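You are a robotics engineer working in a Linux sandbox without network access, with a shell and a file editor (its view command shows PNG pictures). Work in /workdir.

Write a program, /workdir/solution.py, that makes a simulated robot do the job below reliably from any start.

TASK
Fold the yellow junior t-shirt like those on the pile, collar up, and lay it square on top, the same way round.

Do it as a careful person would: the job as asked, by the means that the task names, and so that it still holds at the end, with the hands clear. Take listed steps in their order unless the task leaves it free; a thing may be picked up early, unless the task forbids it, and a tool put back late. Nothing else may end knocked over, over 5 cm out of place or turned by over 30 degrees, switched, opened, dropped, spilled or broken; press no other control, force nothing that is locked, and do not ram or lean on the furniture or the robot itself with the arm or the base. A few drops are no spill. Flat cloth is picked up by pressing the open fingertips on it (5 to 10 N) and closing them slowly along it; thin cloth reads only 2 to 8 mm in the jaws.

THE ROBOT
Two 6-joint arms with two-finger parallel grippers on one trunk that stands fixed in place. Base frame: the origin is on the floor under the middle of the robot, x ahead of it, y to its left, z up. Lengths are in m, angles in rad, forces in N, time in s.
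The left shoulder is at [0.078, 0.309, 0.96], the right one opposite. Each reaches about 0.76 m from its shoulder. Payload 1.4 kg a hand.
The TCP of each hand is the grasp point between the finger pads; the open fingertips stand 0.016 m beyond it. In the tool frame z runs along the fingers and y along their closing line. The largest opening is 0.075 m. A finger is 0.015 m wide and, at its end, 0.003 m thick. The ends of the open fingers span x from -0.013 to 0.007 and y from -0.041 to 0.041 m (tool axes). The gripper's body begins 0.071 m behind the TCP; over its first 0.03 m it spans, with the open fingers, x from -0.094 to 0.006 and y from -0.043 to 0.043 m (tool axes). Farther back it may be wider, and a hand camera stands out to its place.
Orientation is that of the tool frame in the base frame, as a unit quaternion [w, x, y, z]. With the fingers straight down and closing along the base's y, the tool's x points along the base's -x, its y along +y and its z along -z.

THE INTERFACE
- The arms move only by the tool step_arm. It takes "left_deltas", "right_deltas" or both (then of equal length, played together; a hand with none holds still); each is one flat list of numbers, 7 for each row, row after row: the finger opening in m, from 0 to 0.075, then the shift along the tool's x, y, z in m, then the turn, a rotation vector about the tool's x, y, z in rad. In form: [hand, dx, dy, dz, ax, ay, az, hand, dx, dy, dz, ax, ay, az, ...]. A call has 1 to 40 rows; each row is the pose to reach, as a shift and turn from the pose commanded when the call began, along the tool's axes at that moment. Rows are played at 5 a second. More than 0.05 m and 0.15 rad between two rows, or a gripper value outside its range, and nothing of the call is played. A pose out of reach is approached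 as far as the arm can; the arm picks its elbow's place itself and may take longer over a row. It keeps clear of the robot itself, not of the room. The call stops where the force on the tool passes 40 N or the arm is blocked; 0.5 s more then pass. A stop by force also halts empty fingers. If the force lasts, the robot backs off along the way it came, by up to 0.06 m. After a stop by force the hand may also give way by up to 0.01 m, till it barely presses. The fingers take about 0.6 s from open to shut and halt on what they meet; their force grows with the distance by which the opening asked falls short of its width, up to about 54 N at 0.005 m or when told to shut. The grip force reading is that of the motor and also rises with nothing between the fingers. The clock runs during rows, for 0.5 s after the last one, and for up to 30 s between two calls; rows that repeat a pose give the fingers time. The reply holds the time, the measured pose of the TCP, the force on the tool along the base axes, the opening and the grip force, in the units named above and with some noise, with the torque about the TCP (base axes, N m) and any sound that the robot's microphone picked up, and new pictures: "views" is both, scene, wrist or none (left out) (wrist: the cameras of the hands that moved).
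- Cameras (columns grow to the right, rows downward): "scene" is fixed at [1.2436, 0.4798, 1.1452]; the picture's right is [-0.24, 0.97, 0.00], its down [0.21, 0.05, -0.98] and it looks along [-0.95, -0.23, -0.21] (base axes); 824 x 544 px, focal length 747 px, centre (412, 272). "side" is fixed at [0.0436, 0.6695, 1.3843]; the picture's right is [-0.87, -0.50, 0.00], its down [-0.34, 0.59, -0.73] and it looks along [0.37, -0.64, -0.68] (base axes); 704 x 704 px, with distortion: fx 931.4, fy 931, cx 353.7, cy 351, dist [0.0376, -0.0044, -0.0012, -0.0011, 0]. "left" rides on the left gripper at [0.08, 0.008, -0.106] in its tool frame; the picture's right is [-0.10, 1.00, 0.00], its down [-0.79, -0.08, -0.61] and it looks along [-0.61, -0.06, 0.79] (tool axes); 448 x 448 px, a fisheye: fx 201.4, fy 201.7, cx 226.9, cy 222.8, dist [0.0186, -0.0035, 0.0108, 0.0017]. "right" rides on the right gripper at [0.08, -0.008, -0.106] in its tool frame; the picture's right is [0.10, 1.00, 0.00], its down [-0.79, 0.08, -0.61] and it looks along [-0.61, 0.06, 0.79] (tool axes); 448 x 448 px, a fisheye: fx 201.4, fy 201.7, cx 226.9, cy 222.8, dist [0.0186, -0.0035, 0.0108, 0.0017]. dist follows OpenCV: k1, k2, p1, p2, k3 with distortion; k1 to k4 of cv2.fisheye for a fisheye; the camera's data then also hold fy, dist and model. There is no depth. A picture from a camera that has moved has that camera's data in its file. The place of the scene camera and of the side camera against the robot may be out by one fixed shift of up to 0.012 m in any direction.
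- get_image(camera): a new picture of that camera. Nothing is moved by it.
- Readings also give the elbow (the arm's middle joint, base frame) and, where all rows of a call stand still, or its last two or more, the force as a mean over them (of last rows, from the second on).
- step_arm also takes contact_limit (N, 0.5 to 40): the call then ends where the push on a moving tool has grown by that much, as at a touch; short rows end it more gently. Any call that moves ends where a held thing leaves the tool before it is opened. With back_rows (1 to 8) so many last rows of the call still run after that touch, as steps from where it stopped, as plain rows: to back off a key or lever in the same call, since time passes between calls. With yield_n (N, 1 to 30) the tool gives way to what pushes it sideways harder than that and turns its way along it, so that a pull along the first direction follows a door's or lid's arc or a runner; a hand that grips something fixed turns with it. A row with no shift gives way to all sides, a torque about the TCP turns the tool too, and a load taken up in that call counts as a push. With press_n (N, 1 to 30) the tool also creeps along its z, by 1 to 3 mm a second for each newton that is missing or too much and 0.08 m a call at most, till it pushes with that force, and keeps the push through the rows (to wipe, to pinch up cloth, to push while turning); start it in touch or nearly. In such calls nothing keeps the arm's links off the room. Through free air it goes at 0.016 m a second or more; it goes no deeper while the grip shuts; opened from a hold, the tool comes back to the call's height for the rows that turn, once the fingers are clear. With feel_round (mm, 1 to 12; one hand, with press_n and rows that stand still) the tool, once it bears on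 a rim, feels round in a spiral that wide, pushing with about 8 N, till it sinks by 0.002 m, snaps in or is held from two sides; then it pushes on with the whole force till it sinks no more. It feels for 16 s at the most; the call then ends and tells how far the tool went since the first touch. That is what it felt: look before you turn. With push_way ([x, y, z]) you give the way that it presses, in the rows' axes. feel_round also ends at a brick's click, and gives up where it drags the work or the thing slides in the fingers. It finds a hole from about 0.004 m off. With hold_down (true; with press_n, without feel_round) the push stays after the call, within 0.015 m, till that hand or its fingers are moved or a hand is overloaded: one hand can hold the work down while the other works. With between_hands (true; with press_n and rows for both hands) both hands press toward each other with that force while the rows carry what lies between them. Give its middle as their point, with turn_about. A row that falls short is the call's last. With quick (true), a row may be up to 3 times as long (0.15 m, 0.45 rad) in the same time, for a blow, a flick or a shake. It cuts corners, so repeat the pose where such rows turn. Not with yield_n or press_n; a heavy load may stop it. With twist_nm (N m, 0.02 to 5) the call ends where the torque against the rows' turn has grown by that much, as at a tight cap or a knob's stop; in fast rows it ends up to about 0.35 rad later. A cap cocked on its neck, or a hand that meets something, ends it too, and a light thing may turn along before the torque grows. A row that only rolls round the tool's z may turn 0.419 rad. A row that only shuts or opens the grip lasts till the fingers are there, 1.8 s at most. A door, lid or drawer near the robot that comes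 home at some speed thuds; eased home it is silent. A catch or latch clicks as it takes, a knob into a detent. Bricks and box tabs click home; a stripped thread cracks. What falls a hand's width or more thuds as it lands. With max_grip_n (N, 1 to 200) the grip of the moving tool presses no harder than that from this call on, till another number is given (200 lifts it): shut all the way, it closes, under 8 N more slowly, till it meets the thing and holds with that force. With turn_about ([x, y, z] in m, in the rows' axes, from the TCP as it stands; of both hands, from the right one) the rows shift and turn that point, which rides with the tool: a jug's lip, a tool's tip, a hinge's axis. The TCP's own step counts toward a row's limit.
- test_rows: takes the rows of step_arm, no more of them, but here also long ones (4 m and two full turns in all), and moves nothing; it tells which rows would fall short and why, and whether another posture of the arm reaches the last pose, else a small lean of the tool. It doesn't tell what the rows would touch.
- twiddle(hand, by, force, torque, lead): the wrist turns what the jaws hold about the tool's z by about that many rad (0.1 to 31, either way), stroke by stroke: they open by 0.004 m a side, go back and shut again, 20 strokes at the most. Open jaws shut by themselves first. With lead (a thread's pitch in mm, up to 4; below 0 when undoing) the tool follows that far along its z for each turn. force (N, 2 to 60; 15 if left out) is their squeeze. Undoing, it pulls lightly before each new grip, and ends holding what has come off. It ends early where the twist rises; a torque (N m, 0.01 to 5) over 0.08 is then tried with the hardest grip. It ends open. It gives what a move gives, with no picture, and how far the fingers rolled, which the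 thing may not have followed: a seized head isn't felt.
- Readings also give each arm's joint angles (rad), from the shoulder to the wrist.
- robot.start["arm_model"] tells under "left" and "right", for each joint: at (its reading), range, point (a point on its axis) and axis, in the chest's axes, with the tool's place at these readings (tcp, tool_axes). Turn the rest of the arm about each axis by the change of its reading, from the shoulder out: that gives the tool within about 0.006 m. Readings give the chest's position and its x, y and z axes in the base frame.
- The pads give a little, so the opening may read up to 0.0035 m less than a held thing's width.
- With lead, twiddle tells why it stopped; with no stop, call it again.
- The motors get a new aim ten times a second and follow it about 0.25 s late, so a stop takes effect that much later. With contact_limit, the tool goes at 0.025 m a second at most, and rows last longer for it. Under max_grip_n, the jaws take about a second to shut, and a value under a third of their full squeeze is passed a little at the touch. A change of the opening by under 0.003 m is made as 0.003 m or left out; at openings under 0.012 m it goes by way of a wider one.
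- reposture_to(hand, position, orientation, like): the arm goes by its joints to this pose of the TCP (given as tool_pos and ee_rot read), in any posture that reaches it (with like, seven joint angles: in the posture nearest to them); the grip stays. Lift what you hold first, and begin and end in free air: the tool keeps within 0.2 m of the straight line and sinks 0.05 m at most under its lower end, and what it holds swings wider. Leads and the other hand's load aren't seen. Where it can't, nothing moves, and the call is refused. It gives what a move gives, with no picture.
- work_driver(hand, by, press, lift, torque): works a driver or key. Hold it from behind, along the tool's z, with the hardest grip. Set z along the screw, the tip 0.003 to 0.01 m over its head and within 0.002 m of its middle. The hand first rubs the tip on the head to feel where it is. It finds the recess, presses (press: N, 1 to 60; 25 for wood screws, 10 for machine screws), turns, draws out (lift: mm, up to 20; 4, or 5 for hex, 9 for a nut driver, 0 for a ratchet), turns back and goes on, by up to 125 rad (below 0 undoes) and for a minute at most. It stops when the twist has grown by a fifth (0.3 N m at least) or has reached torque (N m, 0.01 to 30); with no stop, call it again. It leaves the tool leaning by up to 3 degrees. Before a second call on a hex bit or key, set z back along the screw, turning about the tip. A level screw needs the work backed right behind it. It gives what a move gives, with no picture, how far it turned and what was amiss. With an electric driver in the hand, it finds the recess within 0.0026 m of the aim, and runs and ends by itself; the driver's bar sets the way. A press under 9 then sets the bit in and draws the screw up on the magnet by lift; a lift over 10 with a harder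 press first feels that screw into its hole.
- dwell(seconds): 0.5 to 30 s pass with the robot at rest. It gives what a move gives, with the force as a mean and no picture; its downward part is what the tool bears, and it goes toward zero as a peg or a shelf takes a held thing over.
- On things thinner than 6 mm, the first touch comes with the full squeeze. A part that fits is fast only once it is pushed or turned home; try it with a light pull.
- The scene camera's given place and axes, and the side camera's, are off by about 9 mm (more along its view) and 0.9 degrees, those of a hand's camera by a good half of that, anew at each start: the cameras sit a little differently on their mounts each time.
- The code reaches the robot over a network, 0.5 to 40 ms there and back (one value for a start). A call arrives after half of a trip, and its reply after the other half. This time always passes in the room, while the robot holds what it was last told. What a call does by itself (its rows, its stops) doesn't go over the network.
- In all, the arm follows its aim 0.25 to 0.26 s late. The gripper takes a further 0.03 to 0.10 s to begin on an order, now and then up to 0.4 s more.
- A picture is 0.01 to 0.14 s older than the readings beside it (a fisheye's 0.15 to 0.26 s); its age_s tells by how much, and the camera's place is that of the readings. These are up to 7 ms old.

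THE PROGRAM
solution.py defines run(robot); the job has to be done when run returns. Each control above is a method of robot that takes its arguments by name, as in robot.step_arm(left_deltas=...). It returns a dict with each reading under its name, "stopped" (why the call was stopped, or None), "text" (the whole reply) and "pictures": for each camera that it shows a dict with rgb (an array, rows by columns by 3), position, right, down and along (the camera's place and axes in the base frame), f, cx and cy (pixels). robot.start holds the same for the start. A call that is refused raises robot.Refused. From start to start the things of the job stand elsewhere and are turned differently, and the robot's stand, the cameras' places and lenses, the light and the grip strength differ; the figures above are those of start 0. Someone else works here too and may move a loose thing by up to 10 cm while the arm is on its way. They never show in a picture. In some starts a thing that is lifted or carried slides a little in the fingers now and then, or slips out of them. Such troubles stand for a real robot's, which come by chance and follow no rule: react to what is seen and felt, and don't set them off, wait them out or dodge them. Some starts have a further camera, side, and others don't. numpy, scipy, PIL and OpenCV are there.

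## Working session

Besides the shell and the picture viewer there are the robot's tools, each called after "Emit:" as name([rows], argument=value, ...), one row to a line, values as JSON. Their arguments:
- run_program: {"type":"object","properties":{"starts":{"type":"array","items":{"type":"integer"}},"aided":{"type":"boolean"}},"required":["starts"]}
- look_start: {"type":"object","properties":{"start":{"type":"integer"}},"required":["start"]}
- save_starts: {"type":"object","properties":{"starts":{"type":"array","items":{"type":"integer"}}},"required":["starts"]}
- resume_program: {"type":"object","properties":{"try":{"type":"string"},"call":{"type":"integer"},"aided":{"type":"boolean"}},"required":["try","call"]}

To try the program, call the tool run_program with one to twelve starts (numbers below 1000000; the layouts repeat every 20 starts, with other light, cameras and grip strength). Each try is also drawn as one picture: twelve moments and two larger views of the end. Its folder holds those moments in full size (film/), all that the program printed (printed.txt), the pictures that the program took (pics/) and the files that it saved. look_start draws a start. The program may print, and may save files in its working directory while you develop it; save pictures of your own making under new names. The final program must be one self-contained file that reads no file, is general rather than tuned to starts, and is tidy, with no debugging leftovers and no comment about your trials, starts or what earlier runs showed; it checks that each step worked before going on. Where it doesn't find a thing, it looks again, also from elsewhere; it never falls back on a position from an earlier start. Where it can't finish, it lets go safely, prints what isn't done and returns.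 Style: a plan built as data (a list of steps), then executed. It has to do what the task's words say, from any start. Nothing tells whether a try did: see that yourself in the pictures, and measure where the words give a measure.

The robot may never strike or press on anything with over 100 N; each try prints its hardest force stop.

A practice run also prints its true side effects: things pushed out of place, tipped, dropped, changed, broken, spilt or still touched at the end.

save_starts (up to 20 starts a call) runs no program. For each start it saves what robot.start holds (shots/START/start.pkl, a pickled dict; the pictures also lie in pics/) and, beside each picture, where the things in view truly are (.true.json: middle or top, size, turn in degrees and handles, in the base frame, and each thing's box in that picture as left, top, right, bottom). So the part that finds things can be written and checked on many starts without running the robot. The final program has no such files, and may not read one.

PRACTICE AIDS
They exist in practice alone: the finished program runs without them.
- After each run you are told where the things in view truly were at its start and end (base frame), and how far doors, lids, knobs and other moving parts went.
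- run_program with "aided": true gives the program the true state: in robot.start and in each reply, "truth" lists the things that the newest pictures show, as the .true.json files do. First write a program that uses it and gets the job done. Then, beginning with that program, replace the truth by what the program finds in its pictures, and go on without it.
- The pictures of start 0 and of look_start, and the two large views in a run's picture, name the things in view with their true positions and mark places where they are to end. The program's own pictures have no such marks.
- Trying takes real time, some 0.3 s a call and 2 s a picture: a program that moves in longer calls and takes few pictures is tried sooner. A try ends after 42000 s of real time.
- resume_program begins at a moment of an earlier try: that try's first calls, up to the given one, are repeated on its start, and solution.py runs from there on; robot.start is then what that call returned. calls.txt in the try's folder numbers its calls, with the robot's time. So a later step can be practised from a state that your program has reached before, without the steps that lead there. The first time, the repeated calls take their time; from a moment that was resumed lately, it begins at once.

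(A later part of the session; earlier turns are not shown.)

```bash
cd /workdir; wc -l src/*.py; cat solution.py
```

```text
  103 src/a_head.py
  429 src/b_arm.py
  247 src/c_view.py
  228 src/d_find.py
  197 src/e_push.py
  117 src/f_site.py
  320 src/g_job.py
   47 src/h_plan.py
 1688 total
import sys; sys.path.insert(0,'/workdir/dev')
from devrun import *
V={0:(.001,1.5,5.5),1:(.003,0,4.),2:(.000,3,8.)}
def push(self,paths):
    clear,down,sq=V[number()//20%3]; haul=len(paths)==2
    self.jaws.update(dict.fromkeys(paths, 0.002))
    self.hover({hand: select(poses, 0) for hand, (poses, _) in paths.items()}, park=True)
    raised = {}
    for hand, (poses, forces) in paths.items():
        tip, frame = select(poses, [0, 0])
        self.sweep({hand: (Pose(tip + np.outer([0.05, 0.013], UP), frame), np.zeros((2, 3)))}, 0.08)
        level = self.sink(hand) - tip[0, 2]; log('    level %.4f' % level)
        if haul: forces=forces-down*UP*np.array([0,1,1,1,1,1,0])[:,None]
        raised[hand] = Pose(poses.tip + ((clear if haul else .0055) + (level if -0.008 < level < 0.016 else 0)) * UP, poses.frame), forces
    if haul:
        for h,(p,f) in raised.items():
            arm=self.arms[h]
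        rows={}
        for hand,(poses,forces) in raised.items():
            arm,st=self.arms[hand],self.reached(hand)
            dn=lambda first,rest:(lambda r:np.vstack([first,*(np.linspace(a,b,9)[1:] for a,b in zip(r,r[1:]))]))(np.vstack([first,rest]))
            q=arm.solve(dn(arm.pose(st).tip,poses.tip),arm.pose(dn(st,arm.solve(*poses)[0])).frame)[0]
            rows[hand]=np.vstack([self.aimed(hand),(arm.pressing(q,dn(np.zeros(3),forces))+arm.trailing(q))[1:]])
        for a,b in ((0,16),(16,24),(24,48),(48,56)):
            self.follow({h:q[a:b+1] for h,q in rows.items()},.06,views='scene' if b==48 else 'none')
            log('     off',b//8-1,*[(h[0],np.round((self.arms[h].pose(self.reached(h)).tip-raised[h][0].tip[b//8-1])*1e3).astype(int).tolist(),np.round(self.reply[h+'_force']).astype(int).tolist()) for h in rows])
    else: self.sweep(raised, 0.06)
    self.rise(paths)
Motion.push=push
def run(robot):
    job,_=start(robot); Pusher.SQUEEZE=V[number()//20%3][2]; job.survey(); job.find_pile(); hook(job,'pushed'); log('site',P(job.pile_site))
    try: job.push_pile(Pusher(job.arms,job.table,job.pile_site,Pusher.BARE))
    except Setback as e: log(repr(e))
```

```bash
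cd /workdir; cat src/a_head.py src/b_arm.py src/e_push.py
```

```text
"""Fold the loose t-shirt like those on the pile and lay it square on top."""
import re
from collections import namedtuple

import cv2
import numpy as np
from numpy import radians as rad
from scipy import ndimage
from scipy.optimize import least_squares, minimize
from scipy.spatial import ConvexHull
from scipy.spatial.transform import Rotation

HANDS = ("left", "right")
TABLE = 0.738  # height of the table top
TRAVEL = 0.90  # fingertips at this height clear all that lies on the table
PILE_TOP = 0.802
HALF = np.array([0.1145, 0.0945])  # half the pile's length and width
FOLD_LINE = 0.098  # from the shirt's middle to where its side is folded under
PRINT_LEVEL = 0.793  # height of the print on the pile
# The middles of the print's flag and green from the middle of a folded shirt: toward the collar, to the left.
FLAG, GREEN = np.array([0.003, -0.007, 0.0]), np.array([-0.056, 0.0015, 0.0])
UP = np.array([0.0, 0.0, 1.0])

Pose = namedtuple("Pose", "tip frame")
Place = namedtuple("Place", "middle heading")  # on the table; a shirt's heading points to its collar


class Setback(Exception):
    """A step did not work and has to be done again."""


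class Crumpled(Setback):
    """The shirt has to be opened out anew."""


def other(hand):
    return HANDS[hand == "left"]


def unit(angle):
    return np.stack([np.cos(angle), np.sin(angle), np.zeros_like(angle, float)], -1)


def at(point, z):
    return np.array([point[0], point[1], z])


def bearing(vector):
    return np.arctan2(vector[..., 1], vector[..., 0])


def wrap(angle):
    return (angle + np.pi) % (2 * np.pi) - np.pi


def length(vector):
    return np.linalg.norm(vector, axis=-1)


def combinations(*values):
    """Every combination of the values, as one flat array for each."""
    return [grid.ravel() for grid in np.meshgrid(*values, indexing="ij")]


def select(record, index):
    return type(record)(*(field[index] for field in record))


def turn(axis, angle):
    """Rotation matrices about the base axis 0, 1 or 2."""
    angle = np.asarray(angle, float)
    i, j = (axis + 1) % 3, (axis + 2) % 3
    matrix = np.zeros(angle.shape + (3, 3))
    matrix[..., axis, axis] = 1
    matrix[..., i, i] = matrix[..., j, j] = np.cos(angle)
    matrix[..., j, i] = np.sin(angle)
    matrix[..., i, j] = -np.sin(angle)
    return matrix


def spin(vector):
    """Rotation matrices from rotation vectors."""
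    vector = np.asarray(vector, float)
    return Rotation.from_rotvec(vector.reshape(-1, 3)).as_matrix().reshape(vector.shape + (3,))


def rotvec(first, second):
    """The turn from one frame to another, in the axes of the first."""
    return Rotation.from_matrix(np.swapaxes(first, -1, -2) @ second).as_rotvec()


def downward(yaw, tilt=0.0, toward=None):
    """Fingers down, the camera looking along yaw; then the tips swung by tilt toward a heading."""
    toward = yaw if toward is None else toward
    return turn(2, toward) @ turn(1, -tilt) @ turn(2, yaw - toward) @ np.diag([-1.0, 1.0, -1.0])


def abreast(middle, ahead, width, lean=0.0, tilt=0.0):
    """Both hands side by side, cameras outward, the tips leaning together and tilted ahead."""
    swing = spin(-tilt * unit(ahead + np.pi / 2))
    return {hand: Pose(middle + side * width / 2 * unit(ahead + np.pi / 2),
                       swing @ downward(ahead - side * np.pi / 2, lean))
            for hand, side in zip(HANDS, (1, -1))}
# ---------------------------------------------------------------- the arms

class Arm:
    """Kinematics of one arm. Joints: heading, shoulder, elbow, wrist pitch, wrist yaw, roll."""

    UPPER, FORE, BEND, WRIST, SHOULDER = 0.264, 0.2522, 0.24, 0.0739, 0.02
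    TIP = np.array([-0.003, 0.0, 0.016])  # fingertip from the TCP, tool axes
    HAND = np.array([0.0437, 0.0, 0.1665]) + TIP  # fingertip from the wrist
    LOW = np.array([-2.5, -1.5, 0.0, -1.536, -1.536, -2.059])
    HIGH = np.array([2.5, 2.059, 3.054, 1.536, 1.536, 2.059])
    STIFFNESS = np.array([46.0, 70.0, 65.0, 20.0, 10.0, 4.0])
    # How far friction keeps each joint behind its aim, at least and for the weight it bears; how far it sags.
    FRICTION, FRICTION_BY_WEIGHT, SAG = np.array([[4.8, 2, 9, 8.5, 8, 8], [0, 9.5, 0, 0, 0, 0], [0, 2, 2, 1, 0, 0]]) / 1000
    # Outermost points of the hand from the fingertip: camera, rail ends, motor.
    CORNERS = np.array([[0.086, 0, -0.138], [-0.037, 0.065, -0.116], [-0.037, -0.065, -0.116],
                        [-0.087, 0, -0.116]])
    # The arm as balls: link, centre in the link's axes, radius.
    BALLS = np.array([
        (0, 0, 0, .12, .04), (0, 0, 0, .2, .046), (0, 0, 0, .273, .062),
        (1, -.035, 0, .06, .062), (1, -.032, 0, .121, .04), (1, 0, 0, .186, .036),
        (2, 0, 0, .013, .048), (2, 0, 0, .083, .036), (2, -.069, 0, .076, .034),
        (3, -.047, 0, -.14, .034), (3, -.05, .03, -.095, .028), (3, -.05, -.03, -.095, .028),
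        (3, -.085, 0, -.095, .02), (3, .085, 0, -.13, .018), (3, -.02, 0, -.05, .022),
        (3, 0, 0, -.01, .01)])
    # Errors found by calibration: joint zeros, sag under weight, camera turn, camera shift, base shift.
    USUAL = np.r_[np.zeros(6), rad([0, 0.25, -1.3, 0.6, 0.5, 0]), np.zeros(9)]
    SPREAD = np.r_[[0.04] * 6, rad([0.01, 0.1, 0.4, 0.3, 0.5, 0.3]), [0.007] * 3, [0.004] * 3, [0.01] * 3]

    def __init__(self, hand):
        self.nominal_base = np.array([0.06, 0.3 if hand == "left" else -0.3, 0.96])
        self.errors = self.USUAL.copy()
        self.parked = self.solve(self.base * [1, 1.4, 1] + [0.3, 0, 0], downward(0))[0]

    @property
    def base(self):
        return self.nominal_base + self.errors[18:]

    def links(self, q):
        """Origin and frame of upper arm, forearm, wrist and hand (the last at the fingertip)."""
        heading = turn(2, q[..., 0])
        upper = heading @ turn(1, q[..., 1])
        fore = upper @ turn(1, q[..., 2] - self.BEND)
        wrist = upper @ turn(1, q[..., 2] + q[..., 3])
        tool = wrist @ turn(0, -q[..., 4]) @ turn(2, q[..., 5])
        shoulder = self.base + self.SHOULDER * heading[..., 0]
        elbow = shoulder + self.UPPER * upper[..., 2]
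        hinge = elbow + self.FORE * fore[..., 2]
        tip = hinge + self.WRIST * wrist[..., 2] + tool @ self.HAND
        return [Pose(shoulder, upper), Pose(elbow, fore), Pose(hinge, wrist), Pose(tip, tool)]

    def pose(self, q):
        return self.links(q)[3]

    def solve(self, tip, frame):
        """Joints for a pose, and the arm's length that is left to spare."""
        wrist = tip - frame @ self.HAND - self.base
        heading = np.arctan2(wrist[..., 1], wrist[..., 0])
        local = turn(2, -heading) @ frame
        pitch = np.arctan2(local[..., 0, 2], local[..., 2, 2]) % (2 * np.pi)
        local = turn(1, -pitch) @ local
        yaw = np.arcsin(np.clip(local[..., 1, 2], -1, 1))
        roll = np.arctan2(-local[..., 0, 1], local[..., 0, 0])
        out = np.hypot(wrist[..., 0], wrist[..., 1]) - self.SHOULDER - self.WRIST * np.sin(pitch)
        up = wrist[..., 2] - self.WRIST * np.cos(pitch)
        span = np.hypot(out, up)
        bend = np.arccos(np.clip((span ** 2 - self.UPPER ** 2 - self.FORE ** 2)
                                 / (2 * self.UPPER * self.FORE), -1, 1))
        shoulder = np.arctan2(out, up) - np.arctan2(self.FORE * np.sin(bend),
                                                    self.UPPER + self.FORE * np.cos(bend))
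        elbow = bend + self.BEND
        q = np.stack([heading, shoulder, elbow, pitch - shoulder - elbow, yaw, roll], -1)
        return q, self.UPPER + self.FORE - span

    def freedom(self, q, spare, tip, frame):
        """How far a posture is from joint limits, full stretch and the robot's own beam."""
        read = q - self.errors[:6]
        limits = np.minimum(read - self.LOW, self.HIGH - read).min(-1)
        points = tip[..., None, :] + np.vstack([self.CORNERS, np.zeros(3)]) @ np.swapaxes(frame, -1, -2)
        beam = np.maximum(points[..., 0] - 0.185, abs(points[..., 1]) - 0.53).min(-1)
        wrist = (tip - frame @ self.HAND - [0.205, np.inf, 0.89]).max(-1)
        return np.minimum(limits, 8 * np.minimum(spare, np.minimum(beam, wrist)))

    def postures(self, tip, frame):
        """Joints, frames and freedom for poses, the roll being given up where it runs out."""
        roll = self.solve(tip, frame)[0][..., 5] - self.errors[5]
        frame = frame @ turn(2, np.clip(roll, -1.93, 1.93) - roll)
        q, spare = self.solve(tip, frame)
        return q, frame, self.freedom(q, spare, np.broadcast_to(tip, q.shape[:-1] + (3,)), frame)

    def balls(self, q):
        """The balls' centres where the robot itself takes them to be."""
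        links = self.links(q - self.errors[:6])
        return np.stack([links[int(b[0])].tip + links[int(b[0])].frame @ b[1:4] for b in self.BALLS], -2) - self.errors[18:]

    def axes(self, q):
        """A point on each joint's axis, and its direction."""
        upper, fore, wrist, hand = self.links(q)
        centre = wrist.tip + self.WRIST * wrist.frame[..., 2]
        across = upper.frame[..., 1]
        return (np.stack([self.base + 0 * centre, upper.tip, fore.tip, wrist.tip, centre, centre], -2),
                np.stack([UP + 0 * centre, across, across, across, -wrist.frame[..., 0],
                          hand.frame[..., 2]], -2))

    def torques(self, q, point, force):
        points, directions = self.axes(q)
        return (np.cross(point[..., None, :] - points, force) * directions).sum(-1)

    def weight(self, q):
        """The torque of the arm's weight in each joint, as a share of its usual size."""
        points = self.axes(q)[0]
        hand = points[..., 4, :] + self.pose(q).frame @ [0.005, 0, 0.05]
        masses = [(points[..., 1:3, :].mean(-2), 1.4, 2), (points[..., 2:4, :].mean(-2), 1.0, 3),
                  (points[..., 4, :], 0.8, 4), (hand, 0.7, 6)]
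        total = sum(self.torques(q, centre, -9.8 * mass * UP) * (np.arange(6) < borne_by)
                    for centre, mass, borne_by in masses)
        return total / [1, 8, 5, 1, 0.5, 0.5]

    def misreading(self, q):
        """True joint angles less those that the motors read."""
        return self.errors[:6] + self.errors[6:12] * self.weight(q)

    def as_read(self, q):
        return q - self.misreading(q - self.misreading(q))

    def pressing(self, q, force):
        """The aim under which the soft arm stays at q and pushes with that force."""
        return q + self.torques(q, self.pose(q).tip, force[..., None, :]) / self.STIFFNESS

    def trailing(self, path):
        """By how much the joints stay short of their aim along a path, from its second posture on."""
        senses = np.tanh(np.diff(path, axis=0) / (0.3 * length(np.diff(self.pose(path).tip, axis=0))[:, None] + 1e-6))
        return np.vstack([np.zeros(6), (self.FRICTION + self.FRICTION_BY_WEIGHT * self.weight(path[1:])) * senses - self.SAG])


def gap(left, right):
    """Clearance between two arms given as balls."""
    radii = Arm.BALLS[:, 4]
    distance = np.linalg.norm(left[..., :, None, :] - right[..., None, :, :], axis=-1)
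    return (distance - radii[:, None] - radii).min((-1, -2))


class Motion:
    """Moves the arms. Poses are true ones; what the motors are told is corrected for their errors."""

    LEANS = rad(np.array([(out, side) for out in np.arange(-40, 105, 4) for side in np.arange(-32, 33, 8)]))
    GAP = 0.028
    log = staticmethod(lambda *a: None)  # DEV

    def __init__(self, robot):
        self.robot = robot
        self.reply = robot.start
        self.arms = {hand: Arm(hand) for hand in HANDS}
        self.aim = {hand: self.reading(hand) for hand in HANDS}
        self.jaws = {hand: min(0.075, self.opening(hand)) for hand in HANDS}

    def reading(self, hand):
        w, x, y, z = self.reply[hand + "_ee_rot"]
        frame = Rotation.from_quat([x, y, z, w]).as_matrix()
        arm = self.arms[hand]
        return arm.solve(self.reply[hand + "_tool_pos"] + frame @ Arm.TIP + arm.errors[18:], frame)[0]

    def opening(self, hand):
        return self.reply[hand + "_opening"]

    def aimed(self, hand):
        return self.aim[hand] + self.arms[hand].misreading(self.aim[hand])

    def reached(self, hand):
        q = self.reading(hand)
        return q + self.arms[hand].misreading(q)

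    def pose(self, hand):
        return self.arms[hand].pose(self.aimed(hand))

    def lag(self, hand):
        return self.arms[hand].pose(self.reached(hand)).tip - self.pose(hand).tip

    def height(self, hand):
        return self.arms[hand].pose(self.reached(hand)).tip[2]

    def play(self, rows, jaws=None, views="none", tries=3, **options):
        """Send rows of joint angles; jaws is one opening, or one for each row."""
        count = len(next(iter(rows.values())))
        deltas, ends = {}, {}
        for hand, q in rows.items():
            arm = self.arms[hand]
            aims = arm.as_read(np.asarray(q)[:40])
            openings = np.broadcast_to(self.jaws[hand] if jaws is None else jaws, count)[:40]
            start, poses = arm.pose(self.aim[hand]), arm.pose(aims)
            shift = (poses.tip - start.tip - (poses.frame - start.frame) @ Arm.TIP) @ start.frame
            deltas[hand + "_deltas"] = np.column_stack([openings, shift, rotvec(start.frame, poses.frame)]).ravel().tolist()
            ends[hand] = aims[-1], float(openings[-1])
        self.reply = self.robot.step_arm(views=views if count <= 40 else "none", **deltas, **options)
        stopped, short = self.reply["stopped"], re.search(r"out of reach.*?row (\d+)", self.reply["text"])
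        for hand, (aim, opening) in ends.items():
            self.aim[hand], self.jaws[hand] = aim, opening
            if stopped or short:
                self.aim_anew(hand, settle=not stopped)
        if stopped or (short and not tries):
            raise Setback(f"a move ended early ({stopped or 'out of reach'})")
        if short or count > 40:
            first, lead = (min(int(short[1]), count - 1), 3) if short else (40, 1)
            rest = {hand: [*np.linspace(self.aimed(hand), q[first], lead + 1)[1:], *q[first + 1:]] for hand, q in rows.items()}
            if np.ndim(jaws):
                jaws = [jaws[first]] * lead + list(jaws[first + 1:])
            self.play(rest, jaws, views, tries - bool(short), **options)

    def aim_anew(self, hand, settle):
        """Take up the aim from where the hand is; after a pose out of reach the robot has to be told so."""
        self.aim[hand] = self.reading(hand)
        if settle:
            try:
                position, orientation, like = (np.asarray(self.reply[f"{hand}_{name}"]).tolist()
                                               for name in ("tool_pos", "ee_rot", "joint angles"))
                self.reply = self.robot.reposture_to(hand=hand, position=position, orientation=orientation, like=like)
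            except self.robot.Refused:
                pass

    def follow(self, paths, speed, hold=0, **options):
        """Play closely spaced joint paths at a steady pace."""
< truncated lines 324-488 >
...-20, 20, -40, 40])
        for hand, (tip, frame) in spots.items():
            q, costs = zip(*(self.options(hand, Pose(tip, turn(2, twist) @ frame), 12) for twist in twists))
            q, costs = np.concatenate(q), (costs + 1.5 * twists[:, None] ** 2).ravel()
            frames = self.arms[hand].pose(q).frame
            overhang = frames[..., 2] @ frame[:, 0]  # the fingers' wide backs would catch cloth
            corners = tip + Arm.CORNERS @ frames.transpose(0, 2, 1)
            bump = np.minimum(pile.depth(corners) + 0.04, PILE_TOP + 0.035 - corners[..., 2]).max(1)
            options[hand] = q, costs + 5 * np.maximum(0, overhang - 0.35) + 150 * np.maximum(0, bump)
        joints, cost = self.pick(options)
        return {hand: self.arms[hand].pose(q) for hand, q in joints.items()}, cost

    def pinch(self, spots, jaws, force=8.0):
        """Press the open fingertips on the cloth at these poses and close them along it."""
        self.jaws.update(dict.fromkeys(spots, jaws))
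        self.hover(spots)
        lags = self.touch(spots)
        rows = {}
        for hand, (tip, frame) in spots.items():
            arm = self.arms[hand]
            tip = at(tip, min(self.height(hand), tip[2] + 0.008)) - lags[hand] * [1, 1, 0.5]
            aim = arm.pressing(arm.solve(tip, frame)[0], -force * UP)
            rows[hand] = [(self.aimed(hand) + aim) / 2] + [aim - [0, 0.0005 * row, 0, 0, 0, 0] for row in range(7)]
        self.play(rows, [jaws] * 2 + [0] * 6, max_grip_n=40)

    def pat(self, point, pile):
        """Press lightly on a point on the pile, with the hand that reaches it best."""
        spots, _ = min((self.levelled({hand: Pose(point, downward(bearing(point - arm.base)))}, pile)
                        for hand, arm in self.arms.items()), key=lambda choice: choice[1])
        self.jaws.update(dict.fromkeys(spots, 0.03))
        self.hover(spots, park=True)
        self.carry([spots], 0.06, hold=5)
        self.log('    pat', [(h, self.height(h) - PILE_TOP) for h in spots])  # DEV
        self.rise(spots)

    def tension(self):
        """By how much the cloth between the hands holds them back."""
        across = self.pose("left").tip - self.pose("right").tip
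        return (self.lag("right") - self.lag("left")) @ across / length(across)

    def let_go(self, hands, jaws=0.03):
        """Open the fingers, draw them back out of the cloth and rise."""
        self.play({hand: [self.aimed(hand)] * 3 for hand in hands}, jaws)
        self.shift({hand: -0.05 * self.pose(hand).frame[:, 2] for hand in hands}, 0.1)
        self.rise(hands)
# ---------------------------------------------------------------- sliding the pile

# A fingertip pushes on a face (0: toward the collar, then on round to the left), so far to the left
# of the pile's point of balance, over that distance. With a drag, the other hand presses on the
# opposite face, and both draw the pile so far to the left between them.
Stroke = namedtuple("Stroke", "face side distance drag")
BALANCE = -0.008  # that point, from the pile's middle toward the collar
DEPTHS, SIDES_OF_FACE = HALF[[0, 1, 0, 1]] + [BALANCE, 0, -BALANCE, 0], np.array([0.054, 0.064, 0.054, 0.064])
GYRATION = 0.0061  # square of the radius at which the table's friction acts on the pile


def pushed(place, stroke, share=1.0):
    """Where a stroke, or a share of it, leaves the pile."""
    distance = share * stroke.distance
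    swing = -distance * stroke.side / GYRATION
    way, heading = place.heading + stroke.face * np.pi / 2 + swing / 2, place.heading + swing
    chord = (distance * np.sinc(swing / 2 / np.pi))[..., None] * unit(way)
    chord = chord + np.asarray(share * stroke.drag)[..., None] * unit(way + np.pi / 2)
    return Place(place.middle + chord + BALANCE * (unit(place.heading) - unit(heading)), heading)


def opposite(stroke):
    return Stroke((stroke.face + 2) % 4, -stroke.side, stroke.distance, -stroke.drag)


def contact(place, stroke):
    """Where the fingertip is when it touches the pile, and which way it pushes."""
    way = place.heading + stroke.face * np.pi / 2
    offset = stroke.side[..., None] * unit(way + np.pi / 2) - DEPTHS[stroke.face][..., None] * unit(way)
    return place.middle + BALANCE * unit(place.heading) + offset, way


def misplacement(place, goal):
    return length(place.middle - goal.middle), abs(wrap(place.heading - goal.heading))


class Pusher:
    """Plans strokes on the pile's lowest shirt that take the pile to a goal."""

    # Without and with the folded shirt riding on it: the pile's top, the force that slides it, how near its goal it
    # should end, and how near to the arm's base and how far from it it can be pushed, by the angle between push and arm.
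    ANGLES = rad([0, 30, 60, 90, 120, 150, 180])
    BARE = PILE_TOP + 0.003, 2.0, 0.03, [0.3, 0.25, 0.21, 0, 0, 0, 0], [0.74, 0.73, 0.69, 0.635, 0.52, 0.45, 0.41]
    LADEN = PILE_TOP + 0.04, 2.4, 0.022, [0.38, 0.3, 0.24, 0, 0, 0, 0], [0.74, 0.72, 0.67, 0.555, 0.45, 0.39, 0.35]
    CELL, CELLS = np.array([0.02, 0.02, rad(10)]), np.array([35, 41, 29])  # the grid of places round the goal
    HOPELESS = 8.0
    # For the pile held between both hands: the force, the fingers' tilt, and how near and how far they reach.
    SQUEEZE, FLAT = 5.0, rad(8)
    CLASP = [0.3] * 7, [0.6, 0.63, 0.66, 0.67, 0.62, 0.55, 0.5]
    # The corners of the closed fingertips, and the rest of the hand: fingers, body, rail, camera and wrist.
    FINGERTIPS = np.column_stack(combinations([-0.005, 0.01], [-0.004, 0.004], [0.0]))
    HAND = np.array([(x, side * y, -z) for side in (-1, 1) for x, y, z in [
        *((x, 0.006, z) for z in (0.025, 0.045, 0.065, 0.087) for x in (0.01, -0.01 - 0.93 * z)),
        (0.01, 0.043, 0.087), (-0.091, 0.043, 0.087), (-0.037, 0.068, 0.116), (-0.105, 0, 0.116),
        (0.075, 0.02, 0.1), (0.105, 0.02, 0.125), (-0.041, 0.04, 0.18)]])

    def __init__(self, arms, table, goal, load, obstacle=None, outward=False):
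        """Work out, for a grid of places, the cost of getting to the goal from each, or outward from it to each."""
        self.arms, self.table, self.goal, self.obstacle = arms, table, goal, obstacle
        self.top, self.force, self.tolerance, *self.reach = load
        self.failed = []  # where strokes began that came to grief
        self.visited = []  # where the pile has been
        x, y, swing = combinations(*((np.arange(n) - n // 2) * cell for n, cell in zip(self.CELLS, self.CELL)))
        places = Place(goal.middle + np.column_stack([x, y, 0 * x]), goal.heading + swing)
        usable = np.nonzero((table.depth(places.middle) > 0.08) & (abs(places.middle[:, 0] - 0.5) < 0.26))[0]
        moves = []
        for stroke in map(Stroke._make, zip(*self.strokes(7, [0.02, 0.04, 0.065, 0.095]))):
            costs = self.cost(pushed(select(places, usable), stroke, -1.0 * outward), stroke).min(0)
            starts = usable[np.isfinite(costs)]
            moves.append((starts.astype(np.int32), costs[np.isfinite(costs)].astype(np.float32),
                          self.cells(pushed(select(places, starts), stroke, -1.0 if outward else 1.0))))
        values = self.untidiness(places)
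        for _ in range(14):
            self.values = ndimage.gaussian_filter(values.reshape(self.CELLS), 0.4)
            for starts, costs, ends in moves:
                values[starts] = np.minimum(values[starts], costs + self.lookup(ends))

    @staticmethod
    def strokes(sides, distances):
        """Strokes that keep well away from the pile's corners."""
        face, side, distance = combinations(np.arange(4), np.linspace(-1, 1, sides), distances)
        pushes = Stroke(face, side * SIDES_OF_FACE[face], distance, 0 * distance)
        face, side, drag = combinations([0, 1], [-1, 1], [0.06, 0.12, 0.18])
        drags = Stroke(face, side * SIDES_OF_FACE[face], 0 * drag, side * drag)
        strokes = Stroke(*map(np.concatenate, zip(pushes, drags)))
        return select(strokes, abs(pushed(Place(0, 0), strokes).heading) < 0.85)

    def cells(self, places):
        offsets = np.column_stack([(places.middle - self.goal.middle)[:, :2], wrap(places.heading - self.goal.heading)])
        return (offsets / self.CELL + self.CELLS // 2).T.astype(np.float32)

    def lookup(self, cells):
        return ndimage.map_coordinates(self.values, cells, order=1, cval=self.HOPELESS)

    def untidiness(self, place):
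        """The cost of leaving the pile at a place."""
        away, askew = misplacement(place, self.goal)
        error = (away ** 2 + (0.12 * askew) ** 2) / self.tolerance ** 2
        return np.minimum(0.2 * error + 0.1 * error ** 2, self.HOPELESS)

    def remaining(self, places):
        """The cost of getting to the goal from each place."""
        return np.minimum(self.untidiness(places), self.lookup(self.cells(places)))

    def cost(self, place, stroke):
        """The cost of strokes for each hand, with the other's part in them."""
        costs = self.effort(place, stroke)
        if np.any(stroke.drag):
            costs += np.where(stroke.drag, 1 + self.effort(place, opposite(stroke))[::-1], 0)
        return costs

    def effort(self, place, stroke):
        margins, trespass = 1.0, 0.0
        for share in (0, 1):
            now = pushed(place, stroke, share)
            tip, way = contact(now, stroke)
            offsets = tip - [[at(self.arms[hand].base, 0)] for hand in HANDS]
            angles = abs(wrap(way - bearing(offsets)))
            near, far = (np.where(stroke.drag, np.interp(angles, self.ANGLES, clasping), np.interp(angles, self.ANGLES, pushing))
                         for clasping, pushing in zip(self.CLASP, self.reach))
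            for margin in (self.table.depth(now.middle) - 0.08, self.table.depth(tip - 0.03 * unit(way)),
                           tip[:, 0] - 0.245 - 0.11 * np.maximum(0, np.cos(way)), length(offsets) - near, far - length(offsets)):
                margins = np.minimum(margins, margin)
            if self.obstacle:
                points = np.concatenate([pile_points(now)[..., [0, 2, 6, 8], :], (tip - 0.03 * unit(way))[:, None]], 1)
                trespass += np.maximum(0, self.obstacle.depth(points).max(1) + 0.01)
        return np.where(margins < 0, np.inf,
                        0.13 + 10 * stroke.distance ** 2 + 6 * np.maximum(0, 0.02 - margins) + 10 * trespass)

    def next_stroke(self, place):
        """The best stroke, with the path of each hand in it; None if the pile is best left where it is."""
        strokes = self.strokes(19, np.arange(0.018, 0.1, 0.011))
        ends = pushed(place, strokes)
        totals = self.cost(place, strokes) + self.remaining(ends)
        for away, askew in (misplacement(ends, earlier) for earlier in self.visited):
            totals += 0.25 * np.exp(-(away / 0.035) ** 2 - (askew / 0.3) ** 2)
        self.visited.append(place)
        for tip in self.failed:
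            totals += length(contact(place, strokes)[0] - tip) < 0.04
        for side, index in zip(*np.unravel_index(np.argsort(totals, axis=None)[:150], totals.shape)):
            if totals[side, index] < self.untidiness(place):
                hand, stroke = HANDS[side], select(strokes, index)
                paths = {hand: self.path(hand, place, stroke)}
                if stroke.drag:
                    paths[other(hand)] = self.path(other(hand), place, opposite(stroke))
                if all(paths.values()):
                    return stroke, paths
        return None

    def postures(self, hand, tip, way):
        """Postures, with their costs, in which the closed fingertips alone touch the pile, and only its lowest shirt."""
        arm = self.arms[hand]
        heading = bearing(tip - arm.base)
        yaw, tilt, lean = combinations(rad(np.arange(-110, 111, 10)), rad([13, 20, 28, 36, 44]), rad(np.arange(-10, 51, 10)))
        frames = spin(-tilt[:, None] * unit(way + np.pi / 2)) @ downward(heading + yaw, lean, heading)
        ends, body = (points @ frames.transpose(0, 2, 1) for points in (self.FINGERTIPS, self.HAND))
        leading = ends[np.arange(len(ends)), (ends @ unit(way)).argmax(1)]
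        lowest = ends[..., 2].min(1)
        q, _ = solved = arm.solve(tip - np.column_stack([leading[:, :2], lowest]), frames)
        freedom = np.minimum(arm.freedom(*solved, arm.pose(q).tip, frames), 2.8 - q[:, 2])
        heights = body[..., 2] - lowest[:, None]
        behind = np.minimum(*((leading[:, None] - body) @ unit(way + error) for error in (-0.2, 0.2)))
        clearance = np.minimum(np.maximum(TABLE + heights - self.top - 0.01, behind - 0.2 * heights),
                               heights - 0.008 + 0.1 * self.HAND[:, 2]).min(1)
        fault = 40 * np.maximum(0, 0.08 - freedom) + 300 * np.maximum(0, np.maximum(-clearance, leading[:, 2] - lowest - 0.009))
        steepness = 0.6 * np.maximum(0, 0.45 - (behind / heights)[:, self.HAND[:, 2] == -0.025].min(1))
        return q, fault + 0.2 * (1 + frames[:, 2, 2]) + 30 * np.maximum(0, 0.003 - clearance) + steepness

    def flat_postures(self, hand, tip, way):
        """Postures, with their costs, in which the side of the closed fingers lies nearly flat against the pile."""
        arm = self.arms[hand]
        yaw, lean = combinations([way - np.pi / 2, way + np.pi / 2], rad(np.arange(-10, 41, 5)))
        frames = spin(-self.FLAT * unit(way + np.pi / 2)) @ downward(yaw, lean)
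        tips = tip - 0.005 * unit(way) - (frames[:, 2] @ self.FINGERTIPS.T).min(1)[:, None] * UP
        q, spare = arm.solve(tips, frames)
        return q, 40 * np.maximum(0, 0.08 - arm.freedom(q, spare, tips, frames)) + 0.5 * lean ** 2

    def path(self, hand, place, stroke):
        """The hand's poses from before a stroke till after it, and the forces it exerts; None if it has none."""
        tips, ways = contact(pushed(place, stroke, np.array([0, 0, 0.25, 0.5, 0.75, 1, 1])), stroke)
        ahead, loaded = np.array([[-0.025, 0, 0.003, 0.003, 0.003, 0.003, -0.02], [0, 0.6 if stroke.drag else 0.3, 1, 1, 1, 1, 0]])
        forces = (self.SQUEEZE if stroke.drag else self.force) * unit(ways) + np.sign(stroke.drag) * self.force / 2 * unit(ways + np.pi / 2)
        layers = []
        for tip, way in zip(tips + ahead[:, None] * unit(ways) + TABLE * UP, ways):
            q, cost = (self.flat_postures if stroke.drag else self.postures)(hand, tip, way)
            q, cost = q[cost < 1], cost[cost < 1]
            if not len(q):
                return None
            totals = cost[None] + (layers[-1][2][:, None] + ((q - layers[-1][0][:, None]) ** 2).sum(-1) if layers else 0)
            layers.append((q, totals.argmin(0), totals.min(0)))
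        choice, path = layers[-1][2].argmin(), []
        for q, came_from, _ in layers[::-1]:
            path.insert(0, q[choice])
            choice = came_from[choice]
        if abs(np.diff(path, axis=0)).max() < 0.9:
            return self.arms[hand].pose(np.array(path)), loaded[:, None] * forces
        return None
```

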